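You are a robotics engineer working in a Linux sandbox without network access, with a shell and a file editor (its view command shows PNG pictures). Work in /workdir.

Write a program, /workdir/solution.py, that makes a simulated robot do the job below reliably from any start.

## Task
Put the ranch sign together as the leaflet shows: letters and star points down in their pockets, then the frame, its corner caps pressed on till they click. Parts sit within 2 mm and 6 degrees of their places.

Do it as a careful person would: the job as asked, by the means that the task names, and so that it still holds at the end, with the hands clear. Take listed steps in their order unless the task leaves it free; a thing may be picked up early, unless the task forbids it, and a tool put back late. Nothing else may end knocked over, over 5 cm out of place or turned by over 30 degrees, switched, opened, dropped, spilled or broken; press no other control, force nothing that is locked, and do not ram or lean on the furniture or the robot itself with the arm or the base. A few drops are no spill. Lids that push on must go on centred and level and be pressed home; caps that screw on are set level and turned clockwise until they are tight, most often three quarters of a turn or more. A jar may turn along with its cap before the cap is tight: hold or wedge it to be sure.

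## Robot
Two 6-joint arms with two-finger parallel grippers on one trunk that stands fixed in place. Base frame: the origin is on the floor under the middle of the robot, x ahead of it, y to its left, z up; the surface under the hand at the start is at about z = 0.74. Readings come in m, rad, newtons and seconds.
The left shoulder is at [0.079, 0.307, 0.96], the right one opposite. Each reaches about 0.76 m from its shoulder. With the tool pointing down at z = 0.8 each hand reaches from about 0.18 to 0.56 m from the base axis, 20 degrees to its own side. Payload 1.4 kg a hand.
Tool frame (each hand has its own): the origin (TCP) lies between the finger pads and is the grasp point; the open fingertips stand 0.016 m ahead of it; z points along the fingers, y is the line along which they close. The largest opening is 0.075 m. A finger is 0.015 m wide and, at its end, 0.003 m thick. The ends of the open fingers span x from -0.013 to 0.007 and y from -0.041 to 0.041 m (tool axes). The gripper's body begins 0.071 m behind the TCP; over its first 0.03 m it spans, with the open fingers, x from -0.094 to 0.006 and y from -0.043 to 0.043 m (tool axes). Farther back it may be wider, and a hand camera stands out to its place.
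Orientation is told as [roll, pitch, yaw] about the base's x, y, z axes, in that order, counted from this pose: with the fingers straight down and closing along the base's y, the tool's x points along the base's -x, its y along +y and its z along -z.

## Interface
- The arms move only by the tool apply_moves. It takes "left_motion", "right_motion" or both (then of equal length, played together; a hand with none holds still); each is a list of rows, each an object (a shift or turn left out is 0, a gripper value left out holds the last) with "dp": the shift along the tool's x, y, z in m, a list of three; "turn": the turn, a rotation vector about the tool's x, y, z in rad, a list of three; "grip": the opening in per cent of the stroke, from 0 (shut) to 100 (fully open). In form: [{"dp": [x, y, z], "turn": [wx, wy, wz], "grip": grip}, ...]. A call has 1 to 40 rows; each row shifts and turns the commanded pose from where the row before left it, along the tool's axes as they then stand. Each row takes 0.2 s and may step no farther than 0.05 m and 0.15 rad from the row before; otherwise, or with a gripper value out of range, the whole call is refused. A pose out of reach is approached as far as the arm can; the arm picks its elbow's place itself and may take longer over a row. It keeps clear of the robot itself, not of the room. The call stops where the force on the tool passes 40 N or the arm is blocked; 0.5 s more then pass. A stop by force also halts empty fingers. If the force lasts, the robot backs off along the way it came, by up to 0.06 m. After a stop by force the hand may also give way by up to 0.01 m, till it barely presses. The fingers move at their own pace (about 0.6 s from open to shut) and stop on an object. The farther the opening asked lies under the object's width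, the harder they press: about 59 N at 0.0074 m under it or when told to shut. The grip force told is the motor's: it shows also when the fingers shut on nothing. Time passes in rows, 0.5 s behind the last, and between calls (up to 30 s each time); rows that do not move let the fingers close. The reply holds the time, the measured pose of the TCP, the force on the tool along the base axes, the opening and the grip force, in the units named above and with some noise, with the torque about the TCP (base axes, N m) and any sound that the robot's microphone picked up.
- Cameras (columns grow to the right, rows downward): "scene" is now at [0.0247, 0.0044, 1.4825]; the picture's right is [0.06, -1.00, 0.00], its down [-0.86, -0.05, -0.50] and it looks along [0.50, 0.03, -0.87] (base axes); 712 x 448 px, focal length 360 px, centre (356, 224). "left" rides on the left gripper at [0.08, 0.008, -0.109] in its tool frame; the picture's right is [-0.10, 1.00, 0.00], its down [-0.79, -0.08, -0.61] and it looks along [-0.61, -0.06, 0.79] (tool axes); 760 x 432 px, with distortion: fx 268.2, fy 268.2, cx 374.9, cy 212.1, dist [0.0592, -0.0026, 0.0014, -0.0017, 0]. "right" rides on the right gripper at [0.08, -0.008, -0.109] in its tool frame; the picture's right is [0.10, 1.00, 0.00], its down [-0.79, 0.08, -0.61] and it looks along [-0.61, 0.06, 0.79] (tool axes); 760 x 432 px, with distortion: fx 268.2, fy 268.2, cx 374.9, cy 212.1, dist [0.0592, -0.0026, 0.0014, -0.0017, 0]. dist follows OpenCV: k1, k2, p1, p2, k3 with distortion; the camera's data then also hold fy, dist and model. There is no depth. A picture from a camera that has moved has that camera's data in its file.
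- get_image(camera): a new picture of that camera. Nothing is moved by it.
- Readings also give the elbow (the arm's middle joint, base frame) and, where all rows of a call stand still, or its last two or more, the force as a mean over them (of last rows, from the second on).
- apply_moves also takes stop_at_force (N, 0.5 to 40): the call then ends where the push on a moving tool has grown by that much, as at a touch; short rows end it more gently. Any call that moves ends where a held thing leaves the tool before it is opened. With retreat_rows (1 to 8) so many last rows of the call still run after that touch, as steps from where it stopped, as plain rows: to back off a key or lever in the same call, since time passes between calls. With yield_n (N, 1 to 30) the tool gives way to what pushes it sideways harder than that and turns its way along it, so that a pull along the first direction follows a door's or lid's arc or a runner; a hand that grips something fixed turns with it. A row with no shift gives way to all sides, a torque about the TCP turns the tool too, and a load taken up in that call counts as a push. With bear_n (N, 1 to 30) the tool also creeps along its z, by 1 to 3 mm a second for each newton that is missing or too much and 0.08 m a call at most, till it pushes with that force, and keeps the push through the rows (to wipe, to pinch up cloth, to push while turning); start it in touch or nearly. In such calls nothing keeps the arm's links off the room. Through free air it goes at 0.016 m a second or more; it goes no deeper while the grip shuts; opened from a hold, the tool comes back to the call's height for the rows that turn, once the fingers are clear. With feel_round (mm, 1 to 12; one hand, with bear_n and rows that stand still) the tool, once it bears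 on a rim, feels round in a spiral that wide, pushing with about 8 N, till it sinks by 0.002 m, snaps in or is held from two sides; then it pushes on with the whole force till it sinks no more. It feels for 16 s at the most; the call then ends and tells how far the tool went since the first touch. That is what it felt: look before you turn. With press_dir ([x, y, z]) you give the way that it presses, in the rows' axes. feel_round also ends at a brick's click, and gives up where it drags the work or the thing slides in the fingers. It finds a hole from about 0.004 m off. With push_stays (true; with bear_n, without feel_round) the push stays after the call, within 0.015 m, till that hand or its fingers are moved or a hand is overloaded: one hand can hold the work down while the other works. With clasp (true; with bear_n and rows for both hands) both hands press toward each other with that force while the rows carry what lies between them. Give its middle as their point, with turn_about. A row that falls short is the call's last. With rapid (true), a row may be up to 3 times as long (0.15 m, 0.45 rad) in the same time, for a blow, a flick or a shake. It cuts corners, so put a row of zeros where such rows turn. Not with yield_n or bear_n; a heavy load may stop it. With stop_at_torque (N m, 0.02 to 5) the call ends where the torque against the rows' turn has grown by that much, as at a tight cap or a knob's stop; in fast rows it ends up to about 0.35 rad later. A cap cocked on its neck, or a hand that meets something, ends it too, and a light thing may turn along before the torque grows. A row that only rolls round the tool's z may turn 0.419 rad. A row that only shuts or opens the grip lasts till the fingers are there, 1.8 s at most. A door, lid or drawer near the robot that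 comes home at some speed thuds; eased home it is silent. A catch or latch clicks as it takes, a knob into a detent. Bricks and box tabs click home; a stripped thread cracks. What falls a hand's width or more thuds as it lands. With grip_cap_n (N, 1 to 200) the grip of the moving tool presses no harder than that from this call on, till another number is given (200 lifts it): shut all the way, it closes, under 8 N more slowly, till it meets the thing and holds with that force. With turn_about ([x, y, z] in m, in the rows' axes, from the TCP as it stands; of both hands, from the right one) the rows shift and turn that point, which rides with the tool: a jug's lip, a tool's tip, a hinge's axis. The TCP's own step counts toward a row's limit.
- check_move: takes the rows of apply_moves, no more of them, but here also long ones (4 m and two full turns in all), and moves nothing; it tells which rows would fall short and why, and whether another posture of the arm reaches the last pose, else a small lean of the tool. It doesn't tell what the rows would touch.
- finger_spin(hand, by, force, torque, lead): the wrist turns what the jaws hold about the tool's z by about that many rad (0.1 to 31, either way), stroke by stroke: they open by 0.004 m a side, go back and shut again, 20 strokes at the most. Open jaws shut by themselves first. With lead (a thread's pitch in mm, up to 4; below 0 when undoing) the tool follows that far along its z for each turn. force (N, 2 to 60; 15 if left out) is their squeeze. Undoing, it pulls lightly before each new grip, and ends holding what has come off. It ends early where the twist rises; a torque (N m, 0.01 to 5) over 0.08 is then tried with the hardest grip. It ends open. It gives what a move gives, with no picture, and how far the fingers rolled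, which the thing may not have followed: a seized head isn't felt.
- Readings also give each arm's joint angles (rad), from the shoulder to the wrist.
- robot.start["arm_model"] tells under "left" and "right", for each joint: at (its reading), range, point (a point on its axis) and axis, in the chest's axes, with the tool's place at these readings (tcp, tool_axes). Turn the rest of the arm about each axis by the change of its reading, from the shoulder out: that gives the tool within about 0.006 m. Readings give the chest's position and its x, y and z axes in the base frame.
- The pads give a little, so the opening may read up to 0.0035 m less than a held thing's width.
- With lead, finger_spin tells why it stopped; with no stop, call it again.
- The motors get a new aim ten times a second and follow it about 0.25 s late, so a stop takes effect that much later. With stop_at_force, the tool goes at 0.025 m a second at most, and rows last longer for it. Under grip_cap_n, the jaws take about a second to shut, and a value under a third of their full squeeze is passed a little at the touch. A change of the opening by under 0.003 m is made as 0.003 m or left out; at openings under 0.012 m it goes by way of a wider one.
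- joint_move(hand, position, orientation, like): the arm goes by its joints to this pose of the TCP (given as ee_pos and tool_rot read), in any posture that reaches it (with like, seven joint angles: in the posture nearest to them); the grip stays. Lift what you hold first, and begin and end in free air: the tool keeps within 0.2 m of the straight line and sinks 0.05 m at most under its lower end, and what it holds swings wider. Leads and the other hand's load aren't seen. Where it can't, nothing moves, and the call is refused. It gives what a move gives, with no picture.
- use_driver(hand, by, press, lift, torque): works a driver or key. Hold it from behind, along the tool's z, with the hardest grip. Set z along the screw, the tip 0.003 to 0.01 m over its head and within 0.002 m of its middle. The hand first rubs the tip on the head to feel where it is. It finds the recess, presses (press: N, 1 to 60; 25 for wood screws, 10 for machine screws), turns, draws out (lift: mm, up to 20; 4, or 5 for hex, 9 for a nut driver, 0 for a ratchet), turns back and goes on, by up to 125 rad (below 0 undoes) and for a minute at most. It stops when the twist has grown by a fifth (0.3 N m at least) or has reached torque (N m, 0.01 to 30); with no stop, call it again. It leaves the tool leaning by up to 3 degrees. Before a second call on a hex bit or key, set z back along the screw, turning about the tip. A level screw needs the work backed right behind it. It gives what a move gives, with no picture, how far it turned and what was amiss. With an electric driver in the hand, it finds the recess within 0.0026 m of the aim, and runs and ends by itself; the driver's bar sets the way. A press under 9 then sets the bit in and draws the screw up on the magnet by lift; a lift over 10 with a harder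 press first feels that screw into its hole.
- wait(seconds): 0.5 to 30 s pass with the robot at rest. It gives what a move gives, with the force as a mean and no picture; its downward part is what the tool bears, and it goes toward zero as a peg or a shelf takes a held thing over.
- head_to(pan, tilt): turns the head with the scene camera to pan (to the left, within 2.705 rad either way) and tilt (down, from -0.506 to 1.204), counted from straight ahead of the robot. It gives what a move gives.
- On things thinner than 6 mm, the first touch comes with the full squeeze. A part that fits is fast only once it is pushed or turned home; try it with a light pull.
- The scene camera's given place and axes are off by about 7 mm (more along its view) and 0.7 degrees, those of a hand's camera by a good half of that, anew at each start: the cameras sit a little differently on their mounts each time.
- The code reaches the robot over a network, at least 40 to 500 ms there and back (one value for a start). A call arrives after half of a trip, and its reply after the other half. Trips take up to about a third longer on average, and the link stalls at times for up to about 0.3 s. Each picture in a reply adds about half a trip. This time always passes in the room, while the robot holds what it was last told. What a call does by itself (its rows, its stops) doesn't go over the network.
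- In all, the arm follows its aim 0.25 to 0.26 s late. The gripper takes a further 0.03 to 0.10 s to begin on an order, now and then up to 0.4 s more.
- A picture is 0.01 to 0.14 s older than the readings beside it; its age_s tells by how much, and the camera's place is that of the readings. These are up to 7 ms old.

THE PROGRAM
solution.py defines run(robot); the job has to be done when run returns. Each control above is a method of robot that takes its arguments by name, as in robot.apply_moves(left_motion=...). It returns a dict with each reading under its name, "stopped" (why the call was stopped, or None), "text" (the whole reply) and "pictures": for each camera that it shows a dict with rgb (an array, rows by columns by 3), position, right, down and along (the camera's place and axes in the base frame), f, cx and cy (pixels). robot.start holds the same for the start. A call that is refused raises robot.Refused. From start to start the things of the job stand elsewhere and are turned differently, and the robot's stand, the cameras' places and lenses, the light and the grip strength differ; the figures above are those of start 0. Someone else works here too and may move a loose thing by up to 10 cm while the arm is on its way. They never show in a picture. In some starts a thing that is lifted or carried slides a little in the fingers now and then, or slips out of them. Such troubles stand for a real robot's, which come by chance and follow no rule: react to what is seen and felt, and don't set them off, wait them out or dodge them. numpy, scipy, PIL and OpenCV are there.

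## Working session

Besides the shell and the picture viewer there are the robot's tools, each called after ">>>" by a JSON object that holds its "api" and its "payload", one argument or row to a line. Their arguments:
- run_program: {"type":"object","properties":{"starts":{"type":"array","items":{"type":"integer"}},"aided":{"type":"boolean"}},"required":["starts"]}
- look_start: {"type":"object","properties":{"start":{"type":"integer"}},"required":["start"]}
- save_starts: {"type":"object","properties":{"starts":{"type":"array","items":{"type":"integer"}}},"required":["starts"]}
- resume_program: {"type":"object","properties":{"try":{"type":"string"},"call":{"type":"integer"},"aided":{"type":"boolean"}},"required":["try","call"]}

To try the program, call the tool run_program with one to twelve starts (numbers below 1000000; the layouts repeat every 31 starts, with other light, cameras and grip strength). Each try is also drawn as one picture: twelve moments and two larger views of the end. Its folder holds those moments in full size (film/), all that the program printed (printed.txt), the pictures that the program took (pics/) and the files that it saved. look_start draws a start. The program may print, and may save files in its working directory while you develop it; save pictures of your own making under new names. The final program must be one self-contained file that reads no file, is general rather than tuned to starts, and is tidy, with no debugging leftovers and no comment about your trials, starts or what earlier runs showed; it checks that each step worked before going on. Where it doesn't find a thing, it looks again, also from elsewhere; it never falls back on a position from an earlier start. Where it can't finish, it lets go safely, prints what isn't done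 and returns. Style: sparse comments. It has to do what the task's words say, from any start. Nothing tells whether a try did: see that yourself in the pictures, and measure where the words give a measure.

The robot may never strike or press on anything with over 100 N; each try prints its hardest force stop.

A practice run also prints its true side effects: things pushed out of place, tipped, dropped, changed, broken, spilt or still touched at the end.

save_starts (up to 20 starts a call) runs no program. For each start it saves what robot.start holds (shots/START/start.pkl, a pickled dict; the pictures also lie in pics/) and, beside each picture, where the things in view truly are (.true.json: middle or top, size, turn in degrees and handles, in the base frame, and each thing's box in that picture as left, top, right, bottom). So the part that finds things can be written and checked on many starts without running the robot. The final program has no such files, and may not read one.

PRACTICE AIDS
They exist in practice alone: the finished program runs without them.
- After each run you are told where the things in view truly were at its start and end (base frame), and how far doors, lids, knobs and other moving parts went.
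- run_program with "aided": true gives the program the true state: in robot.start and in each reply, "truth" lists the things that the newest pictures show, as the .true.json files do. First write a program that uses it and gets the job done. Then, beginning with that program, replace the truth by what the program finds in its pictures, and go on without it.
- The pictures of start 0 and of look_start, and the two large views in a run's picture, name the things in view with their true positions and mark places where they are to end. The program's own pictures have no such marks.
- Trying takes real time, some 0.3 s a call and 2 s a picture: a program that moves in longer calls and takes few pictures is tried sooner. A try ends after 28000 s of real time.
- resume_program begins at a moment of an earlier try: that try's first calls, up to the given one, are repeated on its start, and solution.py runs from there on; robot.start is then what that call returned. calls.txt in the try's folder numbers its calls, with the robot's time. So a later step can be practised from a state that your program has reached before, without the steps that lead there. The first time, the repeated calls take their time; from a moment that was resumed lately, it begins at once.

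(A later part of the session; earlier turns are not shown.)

View /workdir/view/top0.png

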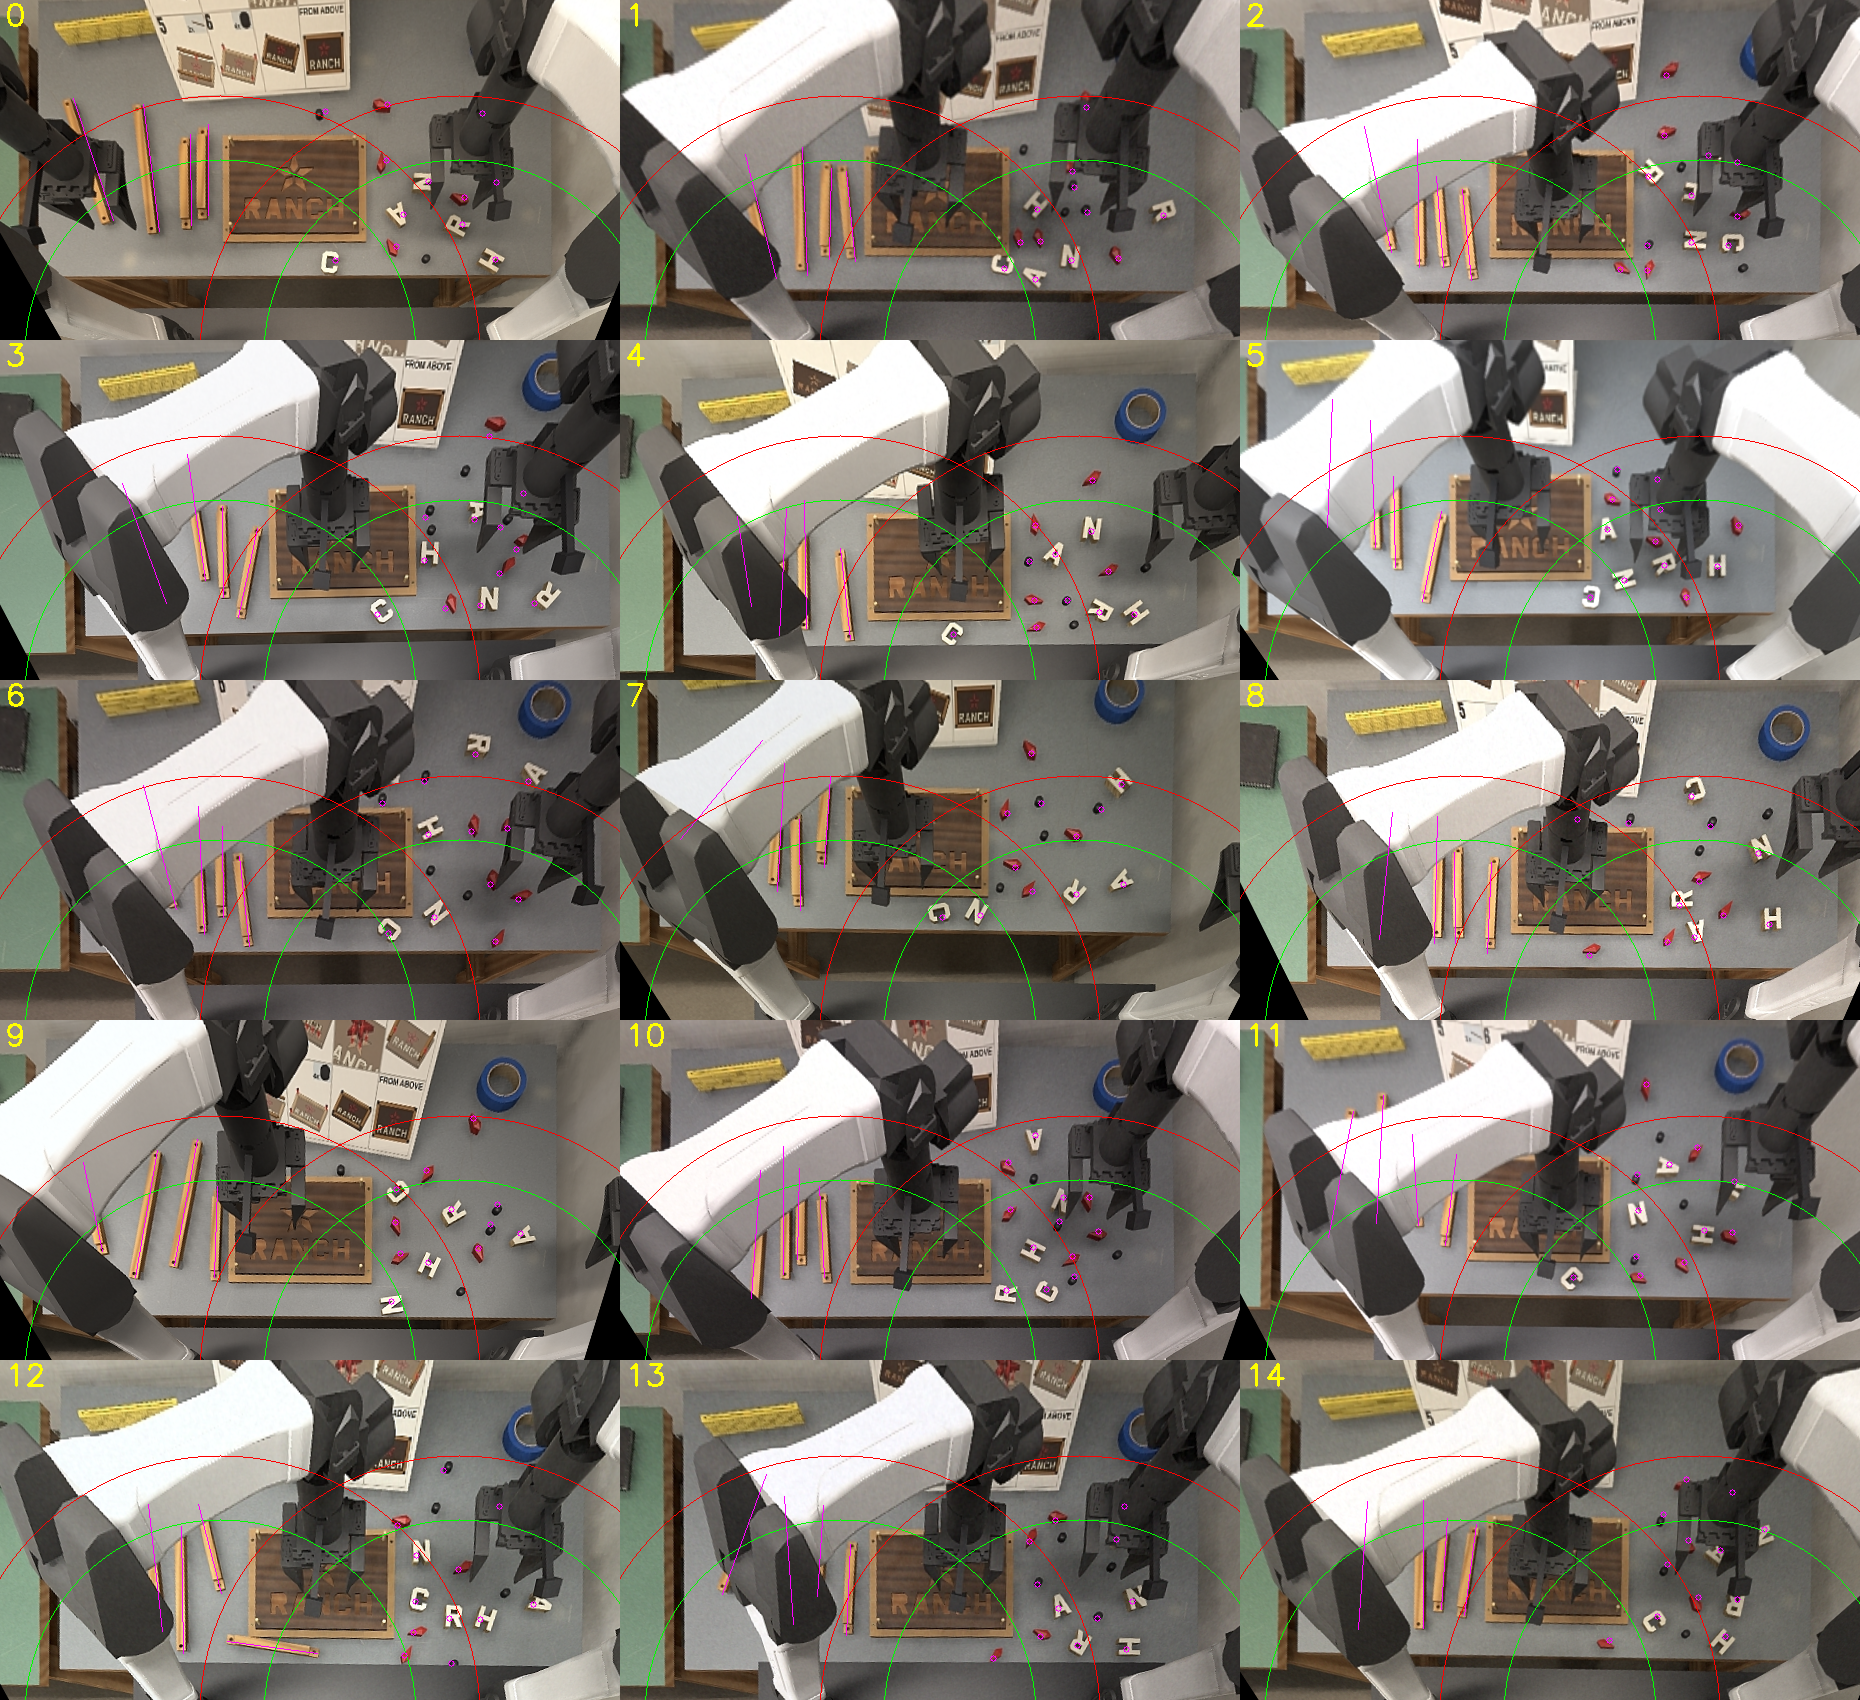

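View /workdir/view/top1.png

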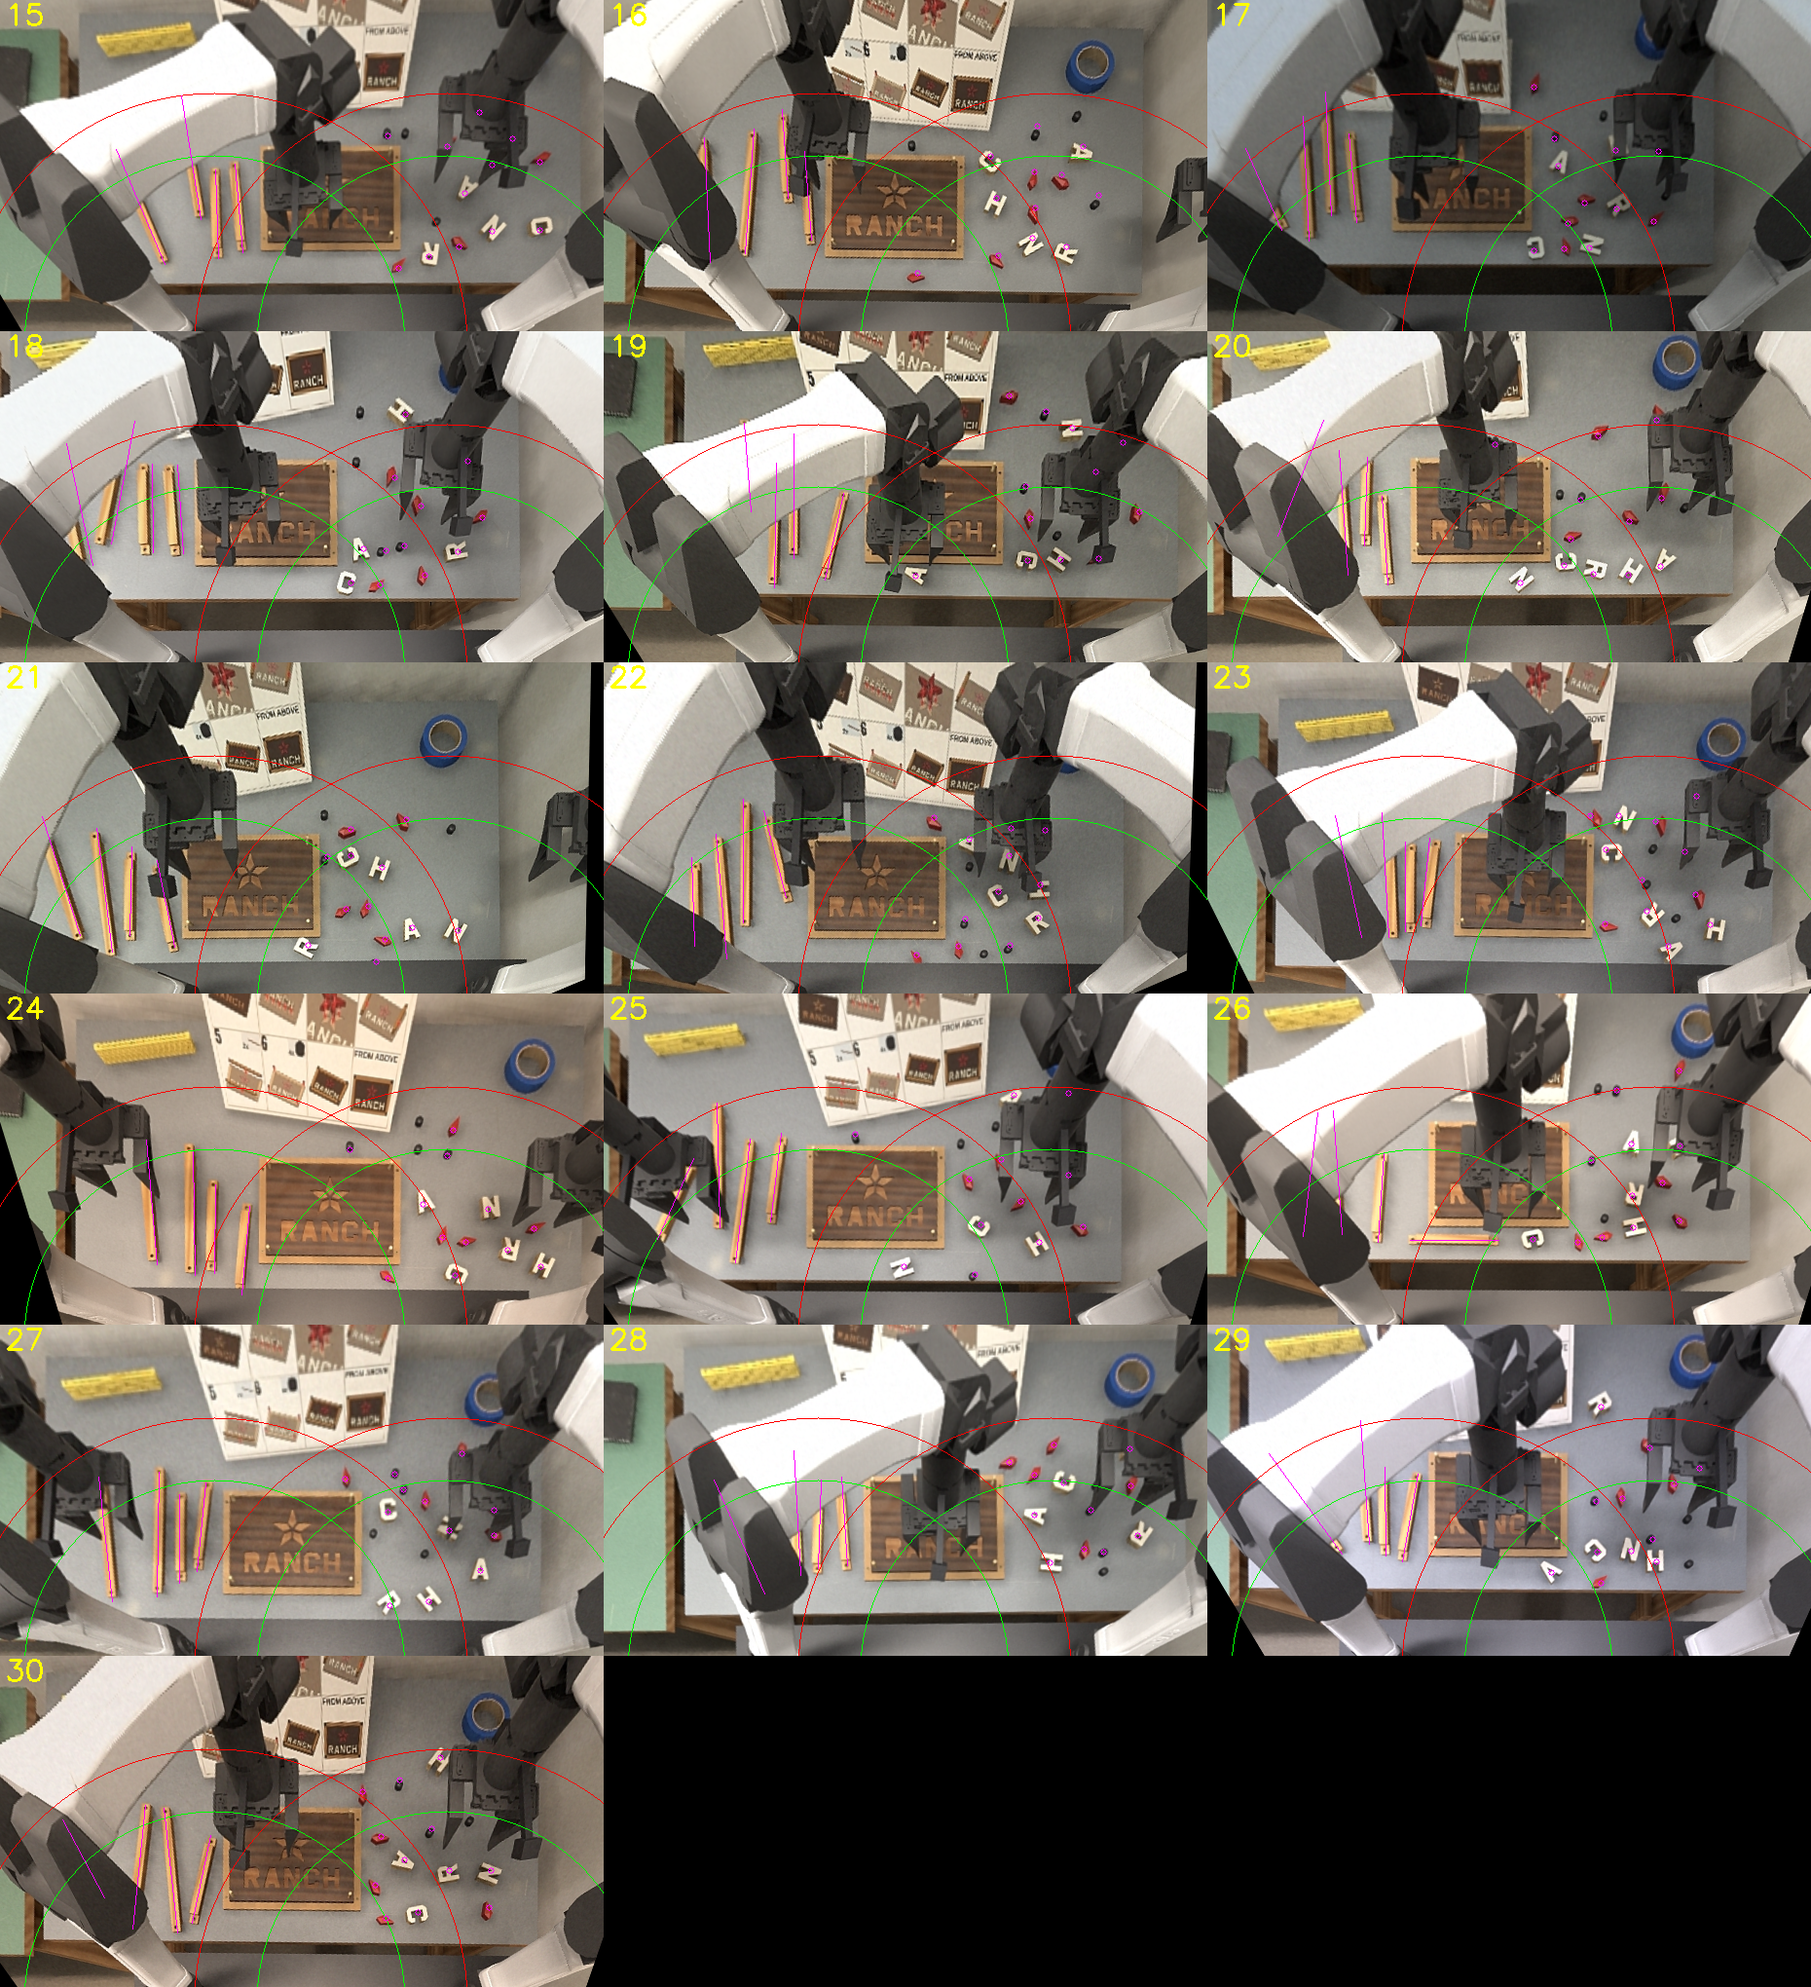

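```bash
cd /workdir; cat > solution.py <<'E'
import numpy as np, time, os, sys, pickle
def show(tag, r):
    print(tag, r['clock'], r['right_ee_pos'], r['right_tool_rot'], r['right_contact_force'], r['right_gripper_width'], r['right_joint angles'], r['stopped'], list(r['pictures']) if 'pictures' in r else None, round(time.time()-T0,2))
def run(robot):
    global T0
    T0=time.time()
    print(os.getcwd(), os.listdir('.'), os.path.exists('/workdir/dev'), os.cpu_count(), [a for a in dir(robot) if not a.startswith('_')])
    show('start', robot.start)
    r=robot.apply_moves(right_motion=[{'dp':[0,0,0]}]*2); show('zero',r); print(r['text']); print(list(r))
    for k in range(3):
        r=robot.apply_moves(right_motion=[{'dp':[0,0,0]}]*2); show('zero',r)
    r=robot.apply_moves(right_motion=[{'dp':[0,0,0.04]}]*3); show('down',r)
    r=robot.wait(seconds=1); show('wait',r)
    for k in range(8):
        r=robot.apply_moves(right_motion=[{'dp':[0,0.001,0]}]); show('y+1',r)
    for k in range(8):
        r=robot.apply_moves(right_motion=[{'dp':[0,-0.001,0]}]); show('y-1',r)
    for k in range(8):
        r=robot.apply_moves(right_motion=[{'dp':[0.001,0,0]}]); show('x+1',r)
    for k in range(8):
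        r=robot.apply_moves(right_motion=[{'dp':[-0.001,0,0]}]); show('x-1',r)
    for k in range(8):
        r=robot.apply_moves(right_motion=[{'dp':[0,0,-0.001]}]); show('z-1',r)
    for k in range(8):
        r=robot.apply_moves(right_motion=[{'dp':[0,0,0.001]}]); show('z+1',r)
    r=robot.get_image(camera='right'); print(list(r), r['text'], time.time()-T0)
    r=robot.get_image(camera='scene'); print(list(r), time.time()-T0)
    r=robot.check_move(right_motion=[{'dp':[-0.4,0,0]}]); print(r)
    r=robot.check_move(right_motion=[{'dp':[-0.04,0,0]}]); print(r)
    r=robot.head_to(pan=0.,tilt=0.95); show('head',r)
    r=robot.joint_move(hand='right',position=[.35,-.3,.9],orientation=[0,0,.5]); show('jm',r); print(r['text'])
E
```

```text
(no output)
```

>>> {"api": "run_program", "payload": {
  "starts": [0]
}}

```text
start 0: the program ran to its end; ended at 57 s after 60 calls; force stops 0; side effects: none; picture: runs/004_start0/film.png
truly, at the start (base frame, m): wooden r letter middle [0.388, -0.305, 0.749], turned -28.0 degrees; wooden a letter middle [0.414, -0.158, 0.749], turned 118.0 degrees; wooden n letter middle [0.496, -0.222, 0.749], turned 176.0 degrees; wooden c letter middle [0.298, 0.012, 0.749], turned -97.0 degrees; wooden h letter middle [0.301, -0.388, 0.749], turned 150.0 degrees; star point middle [0.457, -0.311, 0.751], turned -25.0 degrees; star point middle [0.548, -0.117, 0.751], turned -91.0 degrees; star point middle [0.667, -0.356, 0.751], turned 26.0 degrees; star point middle [0.335, -0.142, 0.751], turned -59.0 degrees; star point middle [0.688, -0.119, 0.751], turned 162.0 degrees; short frame rail middle [0.525, 0.33, 0.748], turned 180.0 degrees; long frame rail middle [0.531, 0.471, 0.748], turned 7.0 degrees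; short frame rail middle [0.501, 0.373, 0.748], turned 1.0 degrees; long frame rail middle [0.551, 0.616, 0.748], turned -162.0 degrees; corner cap middle [0.672, 0.037, 0.748], turned 157.0 degrees; corner cap middle [0.493, -0.39, 0.748], turned 66.0 degrees
truly, at the end (base frame, m): wooden r letter middle [0.388, -0.305, 0.749], turned -28.0 degrees; wooden a letter middle [0.414, -0.158, 0.749], turned 118.0 degrees; wooden n letter middle [0.496, -0.222, 0.749], turned 176.0 degrees; wooden c letter middle [0.298, 0.012, 0.749], turned -97.0 degrees; wooden h letter middle [0.301, -0.388, 0.749], turned 150.0 degrees; star point middle [0.457, -0.311, 0.751], turned -25.0 degrees; star point middle [0.548, -0.117, 0.751], turned -91.0 degrees; star point middle [0.667, -0.356, 0.751], turned 26.0 degrees; star point middle [0.335, -0.142, 0.751], turned -59.0 degrees; star point middle [0.688, -0.119, 0.751], turned 162.0 degrees; short frame rail middle [0.525, 0.33, 0.748], turned 180.0 degrees; long frame rail middle [0.531, 0.471, 0.748], turned 7.0 degrees; short frame rail middle [0.501, 0.373, 0.748], turned 1.0 degrees; long frame rail middle [0.551, 0.616, 0.748], turned -162.0 degrees; corner cap middle [0.672, 0.037, 0.748], turned 157.0 degrees; corner cap middle [0.493, -0.39, 0.748], turned 66.0 degrees

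z+1 48.6 [0.3283, -0.2148, 0.843] [0.009, 0.003, -0.002] [0.6, 1.0, -0.5] 0.075 [0.262, 0.332, 0.0, 2.005, 0.806, 1.562, 0.264] None [] 43.63
z+1 49.6 [0.3284, -0.2145, 0.8429] [0.009, 0.003, 0.0] [-0.2, -0.5, -0.4] 0.075 [0.262, 0.332, 0.0, 2.005, 0.806, 1.562, 0.264] None [] 44.38
z+1 50.5 [0.3289, -0.2147, 0.8425] [0.009, 0.002, -0.002] [0.7, 1.3, 1.0] 0.075 [0.262, 0.332, 0.0, 2.005, 0.803, 1.562, 0.262] None [] 45.19
z+1 51.5 [0.3297, -0.2142, 0.8426] [0.011, -0.002, 0.0] [-0.8, 0.7, -0.2] 0.075 [0.262, 0.332, 0.0, 2.005, 0.799, 1.562, 0.264] None [] 45.87
z+1 52.4 [0.3306, -0.2141, 0.8423] [0.01, -0.006, -0.002] [0.4, 0.0, 0.4] 0.075 [0.262, 0.332, 0.0, 2.005, 0.796, 1.562, 0.262] None [] 47.12
z+1 53.4 [0.3307, -0.214, 0.8423] [0.01, -0.007, -0.002] [-0.4, 0.3, 0.2] 0.075 [0.262, 0.332, 0.0, 2.005, 0.794, 1.562, 0.264] None [] 47.92
['stopped', 'text', 'taken', 'pictures'] taken 49.24150896072388
['stopped', 'text', 'taken', 'pictures'] 50.12911510467529
{'stopped': None, 'text': 'right hand would fall short: row 1 (row 1: joint 4 at its end (1 is at the shoulder); short by 0.198 m and 0.0 rad; no clear posture reaches the last pose from here)', 'right hand would fall short': 'row 1 (row 1: joint 4 at its end (1 is at the shoulder); short by 0.198 m and 0.0 rad; no clear posture reaches the last pose from here)', 'pictures': {}}
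{'stopped': None, 'text': 'every row is in reach', 'every row is in reach': '', 'pictures': {}}
head 55.9 [0.3306, -0.2141, 0.8422] [0.01, -0.005, -0.002] [-0.8, 1.3, 0.3] 0.075 [0.262, 0.332, 0.0, 2.005, 0.794, 1.562, 0.262] None [] 51.74
jm 57.1 [0.3467, -0.2989, 0.8942] [0.011, 0.012, 0.498] [-2.2, 0.1, -1.7] 0.075 [0.066, 0.271, 0.0, 1.864, 1.021, 1.566, -0.431] None [] 52.76
clock: 57.1
left_ee_pos: [0.2962, 0.4088, 0.9559]
left_tool_rot: [0.015, 0.009, 0.0]
left_contact_force: [0.3, 0.7, 0.1]
left_wrist_torque: [0.0, 0.02, -0.01]
left_gripper_width: 0.075
left_grip_force: 0.0
left_joint angles: [-0.361, 0.115, 0.0, 1.801, 1.229, 1.588, -0.361]
left_elbow: [0.107, 0.3181, 1.2221]
right_ee_pos: [0.3467, -0.2989, 0.8942]
right_tool_rot: [0.011, 0.012, 0.498]
right_contact_force: [-2.2, 0.1, -1.7]
right_wrist_torque: [0.02, -0.01, -0.07]
right_gripper_width: 0.075
right_grip_force: 0.1
right_joint angles: [0.066, 0.271, 0.0, 1.864, 1.021, 1.566, -0.431]
right_elbow: [0.1501, -0.2943, 1.2142]
chest position: [0.0001, 0.0, 0.96]
chest axes: [[1.0, 0.0, 0.0], [0.0, 1.0, 0.0], [0.0, 0.0, 1.0]]
head pan, tilt: [-0.002, 0.949]
```

```bash
cd /workdir; ls -R runs/004_start0 | head -40; head -c 7500 runs/004_start0/printed.txt | cut -c1-330; head -5 runs/004_start0/calls.txt
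```

```text
runs/004_start0:
calls.txt
film
film.png
pics
printed.txt
solution.py

runs/004_start0/film:
00_0s.png
01_6s.png
02_11s.png
03_17s.png
04_23s.png
05_29s.png
06_34s.png
07_40s.png
08_46s.png
09_51s.png
10_54s.png
11_57s.png

runs/004_start0/pics:
000_left.json
000_left.png
000_right.json
000_right.png
000_scene.json
000_scene.png
064_right.json
064_right.png
065_scene.json
065_scene.png
/workdir/runs/004_start0 ['.link', 'solution.py', 'printed.txt', 'pics'] True 2 ['Refused', 'start']
start 0.0 [0.33, -0.216, 0.9589] [0.011, -0.003, 0.002] [-0.1, 0.9, -0.2] 0.075 [0.257, 0.199, 0.0, 1.689, 1.248, 1.562, 0.255] None ['scene', 'right', 'left'] 0.0
zero 1.1 [0.3301, -0.2161, 0.9589] [0.011, -0.003, 0.002] [-0.1, 0.4, 0.3] 0.075 [0.257, 0.199, 0.0, 1.689, 1.248, 1.562, 0.255] None [] 0.9
clock: 1.1
left_ee_pos: [0.2961, 0.4088, 0.9559]
left_tool_rot: [0.014, 0.009, 0.0]
left_contact_force: [0.0, -0.3, 0.2]
left_mean force: [0.19, -0.22, -0.3]
left_wrist_torque: [0.02, -0.02, 0.02]
left_gripper_width: 0.075
left_grip_force: 0.1
left_joint angles: [-0.361, 0.115, 0.0, 1.801, 1.229, 1.588, -0.361]
left_elbow: [0.107, 0.3181, 1.2221]
right_ee_pos: [0.3301, -0.2161, 0.9589]
right_tool_rot: [0.011, -0.003, 0.002]
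right_contact_force: [-0.1, 0.4, 0.3]
right_mean force: [0.25, 0.03, 0.13]
right_wrist_torque: [0.01, -0.04, -0.01]
right_gripper_width: 0.075
right_grip_force: 0.0
right_joint angles: [0.257, 0.199, 0.0, 1.689, 1.248, 1.562, 0.255]
right_elbow: [0.13, -0.282, 1.219]
right joints allow a turn about the tool's z of: [1.745, -2.443]
chest position: [0.0001, 0.0, 0.96]
chest axes: [[1.0, 0.0, 0.0], [0.0, 1.0, 0.0], [0.0, 0.0, 1.0]]
head pan, tilt: [0.061, 1.047]
['stopped', 'text', 'clock', 'left_ee_pos', 'left_tool_rot', 'left_contact_force', 'left_mean force', 'left_wrist_torque', 'left_gripper_width', 'left_grip_force', 'left_joint angles', 'left_elbow', 'right_ee_pos', 'right_tool_rot', 'right_contact_force', 'right_mean force', 'right_wrist_torque', 'right_gripper_width', 'right_gr
zero 2.2 [0.3301, -0.2161, 0.9589] [0.011, -0.003, 0.002] [-0.8, -0.7, -0.5] 0.075 [0.257, 0.199, 0.0, 1.689, 1.248, 1.562, 0.255] None [] 1.85
zero 3.4 [0.3301, -0.2161, 0.9589] [0.011, -0.003, 0.002] [-0.2, -0.3, -0.4] 0.075 [0.257, 0.199, 0.0, 1.689, 1.248, 1.562, 0.255] None [] 2.71
zero 4.5 [0.3301, -0.2161, 0.9589] [0.011, -0.003, 0.002] [0.2, 0.0, 0.1] 0.075 [0.257, 0.199, 0.0, 1.689, 1.248, 1.562, 0.255] None [] 3.57
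down 5.9 [0.3322, -0.2148, 0.8437] [0.014, -0.019, 0.003] [0.7, -0.4, 2.0] 0.075 [0.26, 0.321, 0.0, 2.009, 0.789, 1.562, 0.257] None [] 4.72
wait 7.6 [0.3319, -0.2148, 0.8437] [0.014, -0.018, 0.004] [0.5, 0.0, 1.6] 0.075 [0.26, 0.323, 0.0, 2.011, 0.789, 1.562, 0.257] None [] 6.78
y+1 8.6 [0.3314, -0.2146, 0.8426] [0.012, -0.014, 0.004] [0.2, -0.2, 1.2] 0.075 [0.26, 0.326, 0.0, 2.011, 0.789, 1.562, 0.257] None [] 7.58
y+1 9.5 [0.3312, -0.2146, 0.8422] [0.012, -0.012, 0.003] [-0.7, -1.0, 1.0] 0.075 [0.26, 0.328, 0.0, 2.011, 0.789, 1.562, 0.257] None [] 8.34
y+1 10.5 [0.3303, -0.2128, 0.8416] [0.012, -0.009, 0.006] [-1.0, -1.1, 0.7] 0.075 [0.267, 0.33, 0.0, 2.009, 0.789, 1.562, 0.26] None [] 9.1
y+1 11.4 [0.3304, -0.2128, 0.8416] [0.012, -0.009, 0.006] [-1.2, 0.1, 0.5] 0.075 [0.267, 0.33, 0.0, 2.009, 0.789, 1.562, 0.26] None [] 9.8
y+1 12.4 [0.3298, -0.2117, 0.8411] [0.011, -0.007, 0.006] [-0.2, -0.2, 0.4] 0.075 [0.271, 0.333, 0.0, 2.009, 0.789, 1.562, 0.265] None [] 11.28
y+1 13.3 [0.3292, -0.2104, 0.8407] [0.01, -0.005, 0.005] [-3.4, -1.2, 0.0] 0.075 [0.274, 0.335, 0.0, 2.009, 0.791, 1.562, 0.269] None [] 12.01
y+1 14.3 [0.3293, -0.2099, 0.8407] [0.01, -0.007, 0.005] [-0.2, -1.0, -0.3] 0.075 [0.276, 0.335, 0.0, 2.009, 0.789, 1.562, 0.272] None [] 12.77
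y+1 15.2 [0.3286, -0.2085, 0.8404] [0.011, -0.003, 0.005] [-3.8, -1.3, -0.1] 0.075 [0.281, 0.337, 0.0, 2.009, 0.791, 1.562, 0.276] None [] 13.47
y-1 16.2 [0.3289, -0.2087, 0.8405] [0.011, -0.005, 0.005] [-2.5, -0.4, 0.2] 0.075 [0.279, 0.335, 0.0, 2.009, 0.791, 1.562, 0.274] None [] 14.21
y-1 17.1 [0.3291, -0.2091, 0.8402] [0.011, -0.005, 0.004] [-1.5, -0.4, 0.0] 0.075 [0.278, 0.337, 0.0, 2.009, 0.789, 1.562, 0.274] None [] 14.97
y-1 18.1 [0.3295, -0.21, 0.8402] [0.011, -0.005, 0.002] [0.7, 1.1, 0.5] 0.075 [0.276, 0.337, 0.0, 2.009, 0.789, 1.562, 0.274] None [] 16.33
y-1 19.0 [0.3293, -0.2102, 0.84] [0.011, -0.004, 0.002] [-1.5, 0.1, -0.4] 0.075 [0.274, 0.337, 0.0, 2.009, 0.789, 1.562, 0.274] None [] 17.1
y-1 20.0 [0.3298, -0.2112, 0.8402] [0.011, -0.005, 0.0] [-1.0, -0.4, 0.2] 0.075 [0.272, 0.337, 0.0, 2.009, 0.789, 1.562, 0.272] None [] 17.89
y-1 20.9 [0.3301, -0.2118, 0.84] [0.01, -0.005, -0.002] [-0.9, 1.0, 0.2] 0.075 [0.269, 0.337, 0.0, 2.009, 0.789, 1.562, 0.271] None [] 18.69
y-1 21.9 [0.3301, -0.2124, 0.8402] [0.01, -0.005, -0.002] [-1.4, 0.2, 0.4] 0.075 [0.267, 0.337, 0.0, 2.009, 0.789, 1.562, 0.269] None [] 19.42
y-1 22.9 [0.3308, -0.2139, 0.8401] [0.01, -0.005, -0.002] [-0.1, 0.9, 0.2] 0.075 [0.262, 0.337, 0.0, 2.009, 0.789, 1.562, 0.264] None [] 20.16
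x+1 23.8 [0.3306, -0.2132, 0.8402] [0.01, -0.005, 0.0] [2.2, -0.2, 1.0] 0.075 [0.265, 0.337, 0.0, 2.009, 0.789, 1.562, 0.265] None [] 21.5
x+1 24.8 [0.3303, -0.2138, 0.84] [0.01, -0.005, -0.002] [0.9, 0.2, 0.7] 0.075 [0.262, 0.337, 0.0, 2.009, 0.787, 1.562, 0.264] None [] 22.28
x+1 25.7 [0.3297, -0.2139, 0.8397] [0.01, -0.003, 0.0] [1.6, 0.5, -0.6] 0.075 [0.264, 0.337, 0.0, 2.011, 0.787, 1.562, 0.264] None [] 23.03
x+1 26.7 [0.3274, -0.2141, 0.8387] [0.009, 0.002, 0.0] [2.7, 0.8, -1.4] 0.075 [0.265, 0.335, 0.0, 2.018, 0.787, 1.562, 0.264] None [] 23.8
x+1 27.6 [0.3261, -0.2147, 0.8374] [0.009, 0.005, 0.0] [0.9, 0.8, -0.8] 0.075 [0.264, 0.337, 0.0, 2.025, 0.785, 1.562, 0.264] None [] 24.57
x+1 28.6 [0.3246, -0.2152, 0.8367] [0.007, 0.009, 0.0] [1.6, 0.1, -0.6] 0.075 [0.264, 0.335, 0.0, 2.028, 0.784, 1.562, 0.264] None [] 25.37
x+1 29.5 [0.3238, -0.2149, 0.8368] [0.007, 0.009, 0.0] [1.1, -0.2, -1.1] 0.075 [0.265, 0.333, 0.0, 2.032, 0.784, 1.562, 0.264] None [] 26.86
x+1 30.5 [0.3234, -0.2148, 0.8369] [0.007, 0.009, 0.002] [1.7, 0.2, -1.0] 0.075 [0.265, 0.332, 0.0, 2.033, 0.784, 1.562, 0.264] None [] 27.6
x-1 31.4 [0.3234, -0.2149, 0.8369] [0.007, 0.009, 0.002] [0.7, 1.1, 0.4] 0.075 [0.265, 0.332, 0.0, 2.033, 0.784, 1.562, 0.264] None [] 28.31
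x-1 32.4 [0.3234, -0.215, 0.8369] [0.007, 0.009, 0.002] [-0.3, -0.8, -0.2] 0.075 [0.265, 0.332, 0.0, 2.033, 0.784, 1.562, 0.264] None [] 29.08
x-1 33.3 [0.3233, -0.2153, 0.8369] [0.007, 0.011, 0.0] [0.9, 0.7, -0.6] 0.075 [0.264, 0.332, 0.0, 2.033, 0.784, 1.562, 0.264] None [] 29.89
x-1 34.3 [0.3234, -0.2149, 0.8369] [0.007, 0.009, 0.002] [-0.9, 0.2, 0.6] 0.075 [0.265, 0.332, 0.0, 2.033, 0.784, 1.562, 0.264] None [] 30.69
x-1 35.2 [0.3238, -0.2153, 0.837] [0.007, 0.009, 0.0] [-1.6, -0.7, -0.4] 0.075 [0.264, 0.332, 0.0, 2.033, 0.784, 1.562, 0.264] None [] 32.1
x-1 36.2 [0.3245, -0.2152, 0.8375] [0.007, 0.007, 0.0] [-2.5, 0.1, -0.8] 0.075 [0.264, 0.332, 0.0, 2.03, 0.784, 1.562, 0.264] None [] 32.84
x-1 37.1 [0.3263, -0.215, 0.8383] [0.009, 0.002, 0.0] [-2.4, -0.8, -1.0] 0.075 [0.264, 0.332, 0.0, 2.025, 0.784, 1.562, 0.264] None [] 33.57
x-1 38.1 [0.3285, -0.2143, 0.8394] [0.01, -0.004, 0.0] [-2.0, 0.5, 0.0] 0.075 [0.264, 0.332, 0.0, 2.019, 0.784, 1.562, 0.264] None [] 34.39
z-1 39.0 [0.3301, -0.2139, 0.8404] [0.011, -0.007, 0.0] [-0.5, -0.6, -1.1] 0.075 [0.264, 0.333, 0.0, 2.012, 0.785, 1.562, 0.264] None [] 35.21
z-1 40.1 [0.3301, -0.2143, 0.8406] [0.011, -0.007, -0.002] [-1.3, -0.3, -0.9] 0.075 [0.262, 0.332, 0.0, 2.012, 0.787, 1.562, 0.264] None [] 36.01
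z-1 41.0 [0.3299, -0.2143, 0.8408] [0.011, -0.005, -0.002] [-0.8, 0.0, -0.3] 0.075 [0.262, 0.332, 0.0, 2.012, 0.789, 1.562, 0.264] None [] 37.41
z-1 42.0 [0.3292, -0.2145, 0.8409] [0.011, -0.
1 1.1 s apply_moves
2 2.2 s apply_moves
3 3.4 s apply_moves
4 4.5 s apply_moves
5 5.9 s apply_moves
```

```bash
cd /workdir; cat > dev/geo0.py <<'E'
import pickle,numpy as np
from scipy.spatial.transform import Rotation as Rot
np.set_printoptions(suppress=True,precision=4,linewidth=200)
for i in (0,1,7):
  d=pickle.load(open(f'shots/{i}/start.pkl','rb'))
  for s in('left','right'):
    m=d['arm_model'][s]; P=np.array(m['point']+[m['tcp']]); A=np.array(m['axis']+m['tool_axes']); q=np.array(m['at'])
    tgt=np.array([0,0,0,np.pi/2,np.pi/2,np.pi/2,0])
    for j in range(7):
        if j==2: continue
        R=Rot.from_rotvec(A[j]*(tgt[j]-q[j])).as_matrix(); c=P[j].copy()
        P[j+1:]=(P[j+1:]-c)@R.T+c; A[j+1:]=A[j+1:]@R.T
    print(s,P.ravel()); 
    if i==0: print(A.ravel())
    R=Rot.from_euler('xyz',d[s+'_tool_rot']).as_matrix()@np.diag([-1,1,-1]); p=d['pictures'][s]
    print('  cam',R.T@(p['position']-d[s+'_ee_pos']),R.T@p['right'],R.T@p['down'],R.T@p['along'])
E
python3 dev/geo0.py
```

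```text
left [ 0.06    0.3    -0.0409  0.08    0.3     0.      0.08    0.3     0.      0.08    0.3     0.264   0.3251  0.3     0.3239  0.3646  0.3     0.25    0.325   0.3     0.2146  0.281   0.3     0.0837]
[ 0.      0.     -1.     -0.      1.0001  0.      0.      0.      0.     -0.      1.0001  0.     -0.      1.0001  0.      1.0001  0.     -0.0002  0.0002  0.      1.     -1.     -0.      0.0002
 -0.0001  1.     -0.     -0.0002 -0.     -1.    ]
  cam [ 0.08    0.0079 -0.1089] [-0.0984  0.9951 -0.0008] [-0.7863 -0.0782 -0.6128] [-0.6098 -0.0596  0.7903]
right [ 0.06   -0.3    -0.0409  0.08   -0.3    -0.      0.08   -0.3    -0.      0.08   -0.3     0.264   0.325  -0.3     0.324   0.3645 -0.2999  0.25    0.325  -0.3     0.2147  0.2809 -0.3     0.0837]
[ 0.      0.      1.     -0.0001  1.      0.      0.      0.      0.     -0.0001  1.     -0.     -0.0001  1.     -0.     -1.     -0.0001  0.      0.      0.     -1.     -1.     -0.      0.
  0.      1.      0.      0.      0.     -1.    ]
  cam [ 0.0794 -0.0079 -0.109 ] [0.0964 0.9953 0.0012] [-0.7859  0.0769 -0.6136] [-0.6109  0.0583  0.7896]
left [ 0.06    0.3    -0.0409  0.0799  0.3     0.      0.0799  0.3     0.      0.08    0.3     0.264   0.3249  0.3     0.3241  0.3645  0.3     0.2501  0.325   0.3     0.2148  0.2811  0.3     0.0838]
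  cam [ 0.0809  0.0077 -0.1086] [-0.0972  0.9953 -0.0022] [-0.7859 -0.0782 -0.6134] [-0.6107 -0.0579  0.7897]
right [ 0.06   -0.3    -0.0409  0.08   -0.3     0.      0.08   -0.3     0.      0.08   -0.3     0.264   0.325  -0.3     0.324   0.3645 -0.3001  0.25    0.325  -0.3     0.2147  0.281  -0.3001  0.0837]
  cam [ 0.0807 -0.0077 -0.1089] [ 0.0977  0.9952 -0.0018] [-0.7865  0.0761 -0.6128] [-0.6098  0.0613  0.7903]
left [ 0.06    0.3    -0.0409  0.08    0.3     0.      0.08    0.3     0.      0.08    0.3     0.264   0.325   0.2999  0.324   0.3645  0.3     0.25    0.325   0.3     0.2147  0.281   0.3     0.0837]
  cam [ 0.0806  0.0075 -0.1086] [-0.0971  0.9953  0.0004] [-0.7867 -0.0765 -0.6126] [-0.6096 -0.0599  0.7904]
right [ 0.06   -0.3    -0.0409  0.08   -0.2999  0.      0.08   -0.2999  0.      0.08   -0.3     0.264   0.325  -0.3     0.3241  0.3645 -0.3     0.25    0.325  -0.3     0.2148  0.281  -0.2999  0.0837]
  cam [ 0.0809 -0.0083 -0.1088] [0.0986 0.995  0.0002] [-0.7862  0.0781 -0.6131] [-0.61    0.0603  0.79  ]
```

```bash
cd /workdir; cat > dev/base0.py <<'E'
import numpy as np, pickle, time
from scipy.spatial.transform import Rotation as Rot
np.set_printoptions(suppress=True,precision=4,linewidth=200)
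DOWN=np.diag([-1.,1,-1])
def rx(a): c,s=np.cos(a),np.sin(a); return np.array([[1,0,0],[0,c,-s],[0,s,c]])
def ry(a): c,s=np.cos(a),np.sin(a); return np.array([[c,0,s],[0,1,0],[-s,0,c]])
def rz(a): c,s=np.cos(a),np.sin(a); return np.array([[c,-s,0],[s,c,0],[0,0,1]])
def pose(R,p):
    T=np.eye(4); T[:3,:3]=R; T[:3,3]=p; return T
def inv(T): return pose(T[:3,:3].T,-T[:3,:3].T@T[:3,3])
def tool(p,yaw=0,lean=0,roll=0): return pose(rz(yaw)@ry(-lean)@rx(roll)@DOWN,p)
BASE={'left':np.array([.06,.3,.96]),'right':np.array([.06,-.3,.96])}
L1,L2,BEND=.264,np.hypot(.245,.06),np.arctan2(.06,.245)
def fk(side,q):
    a,s,e,w,v,r=q
    th=np.pi-s-e-w
    W=np.array([.02+L1*np.sin(s)+L2*np.sin(s+e-BEND)+.074*np.sin(th),0,L1*np.cos(s)+L2*np.cos(s+e-BEND)-.074*np.cos(th)])
    R=rz(a)@ry(-th)@rx(v)@DOWN@rz(r)
    return pose(R,BASE[side]+rz(a)@W+R@[.044,0,.1663])
def ik(side,T):
    R=T[:3,:3]; W=T[:3,3]-R@[.044,0,.1663]-BASE[side]
    a=np.arctan2(W[1],W[0]); Rl=rz(-a)@R; z=Rl[:,2]
    v=np.arcsin(z[1]); th=np.arctan2(z[0],-z[2])
    M=(ry(-th)@rx(v)@DOWN).T@Rl; r=np.arctan2(M[1,0],M[0,0])
    x=np.hypot(W[0],W[1])-.02-.074*np.sin(th); h=W[2]+.074*np.cos(th)
    c=(x*x+h*h-L1*L1-L2*L2)/(2*L1*L2)
    if abs(c)>1: return None
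    b=np.arccos(c); s=np.arctan2(x,h)-np.arctan2(L2*np.sin(b),L1+L2*np.cos(b)); e=b+BEND
    return np.array([a,s,e,np.pi-th-s-e,v,r])
def reading(r,side): return pose(Rot.from_euler('xyz',r[side+'_tool_rot']).as_matrix()@DOWN,r[side+'_ee_pos'])
class Rig:
    def __init__(s,robot):
        s.robot=robot; s.r=robot.start; s.log=[]; s.cmd={}; s.t0=time.time()
        for h in BASE: s.cmd[h]=tool(s.r[h+'_ee_pos'])
    def call(s,name,**k):
        r=getattr(s.robot,name)(**k)
        if 'clock' in r: s.r=r
        s.log.append(dict(name=name,args=k,reply=r,cmd={h:T.copy() for h,T in s.cmd.items()}))
        return r
    def jump(s,h,T):
        s.cmd[h]=T.copy()
        return s.call('joint_move',hand=h,position=T[:3,3].tolist(),orientation=Rot.from_matrix(T[:3,:3]@DOWN).as_euler('xyz').tolist())
    def rows(s,h,T,step=.045,joint=True):
        A=s.cmd[h]; qa,qb=ik(h,A),ik(h,T)
        n=1
        while True:
            if joint: P=[fk(h,qa+(qb-qa)*k/n) for k in range(n+1)]
            else:
                w=Rot.from_matrix(A[:3,:3].T@T[:3,:3]).as_rotvec()
                P=[pose(A[:3,:3]@Rot.from_rotvec(w*k/n).as_matrix(),A[:3,3]+(T[:3,3]-A[:3,3])*k/n) for k in range(n+1)]
            D=[inv(a)@b for a,b in zip(P,P[1:])]
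            rows=[dict(dp=d[:3,3].tolist(),turn=Rot.from_matrix(d[:3,:3]).as_rotvec().tolist()) for d in D]
            if max(np.linalg.norm(r['dp']) for r in rows)<=step and max(np.linalg.norm(r['turn']) for r in rows)<=.145: return rows
            n+=1
    def move(s,h,T,grip=None,step=.045,joint=True,hold=0,**k):
        rows=s.rows(h,T,step,joint)+[dict(dp=[0,0,0])]*hold
        if grip is not None: rows[0]['grip']=grip
        s.cmd[h]=T.copy()
        for i in range(0,len(rows),40): r=s.call('apply_moves',**{h+'_motion':rows[i:i+40]},**k)
        return r
    def grip(s,h,g,**k): return s.call('apply_moves',**{h+'_motion':[dict(grip=g)]},**k)
    def pic(s,c,tag=''):
        r=s.call('get_image',camera=c); s.log[-1]['tag']=tag; s.log[-1]['state']=s.r
        return r['pictures'][c]
    def save(s): pickle.dump(s.log,open('log.pkl','wb')); print('real',time.time()-s.t0)
E
cat > solution.py <<'E'
import sys; sys.path.insert(0,'/workdir/dev')
from base0 import *
def run(robot):
    g=Rig(robot)
    try: job(g)
    finally: g.save()
def job(g):
    print(g.r.get('truth'))
    g.jump('left',tool([.2,.62,.95],1.2)); g.jump('right',tool([.2,-.62,.95],-1.2))
    g.call('head_to',pan=0.,tilt=.95); g.pic('scene','survey')
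    truth=g.robot.start['truth']; truth=truth['things'] if isinstance(truth,dict) else truth
    h='left'
    views=[([.45,.11,.90],0,0),([.5,.11,.86],0,0),([.50,.11,.83],0,0),([.5,.2,.81],0,0),([.49,.14,.81],0,0),([.48,.07,.81],0,0),([.46,.02,.82],-.4,0),
           ([.42,.11,.82],0,0),([.42,.22,.81],0,0),([.42,.0,.81],0,0),([.55,.2,.82],0,.2),([.57,.11,.82],0,.3),([.6,.22,.82],0,.35),([.5,.0,.83],-1.2,0),([.5,.08,.82],-1.57,0),([.42,.08,.82],-1.57,0),
           ([.45,.2,.83],1.3,0),([.5,.26,.82],1.3,0),([.46,.35,.83],0,0),([.43,.35,.80],0,0),([.47,.38,.82],1.4,0),([.4,.47,.81],0,0),([.4,.47,.81],1.4,0),([.4,.3,.80],-1.4,0),([.35,.4,.79],0,0.3)]
    for p,y,l in views:
        T=tool(p,y,l); q=ik(h,T)
        if q is None or abs(q[5])>2: print('skip',p,y,l); continue
        r=g.move(h,T); g.pic(h,'board'); print(p,y,l,r['stopped'],q,ik(h,reading(r,h))-q)
    g.move(h,tool([.4,.4,.86],0),grip=0); g.move(h,tool([.3,.5,.83],0),hold=2);g.pic(h,'shut')
    for w in (15,30,45,60,80,100):
        r=g.grip(h,w); g.pic(h,'w%d'%w); print(w,r[h+'_gripper_width'],r['clock'])
    g.move(h,tool([.2,.62,.95],1.2))
    h='right'
    g.move(h,tool([.35,-.3,.9]))
    for t in truth:
        c=np.array(t['centre']); d=c-BASE[h]; a=np.arctan2(d[1],d[0])
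        if np.hypot(*d[:2])>.52 or 'rail' in t['name']: continue
        for dy,off,z in ((0,.03,.80),(1.3,0.0,.80),(-1.3,0.05,.80)):
            T=tool([c[0]+off*np.cos(a+dy),c[1]+off*np.sin(a+dy),z],a+dy,0); q=ik(h,T)
            if q is None: print('skip',t['name']); continue
            r=g.move(h,T); g.pic(h,t['name']); print(t['name'],r['stopped'],q,ik(h,reading(r,h))-q)
    g.move(h,tool([.35,-.3,.9]))
    for p,y,l in [([.35,-.05,.85],.5,0),([.45,.0,.84],.8,0.),([.5,.05,.83],.7,0.3),([.42,.05,.82],0,0.1),([.42,.05,.82],2,0.),([.5,-.05,.82],1.6,0.),([.5,.14,.82],.8,0.6)]:
        T=tool(p,y,l); q=ik(h,T)
        if q is None or abs(q[5])>2: print('skip',p,y,l); continue
        r=g.move(h,T); g.pic(h,'board'); print(p,y,l,r['stopped'],q,ik(h,reading(r,h))-q)
E
```

```text
(no output)
```

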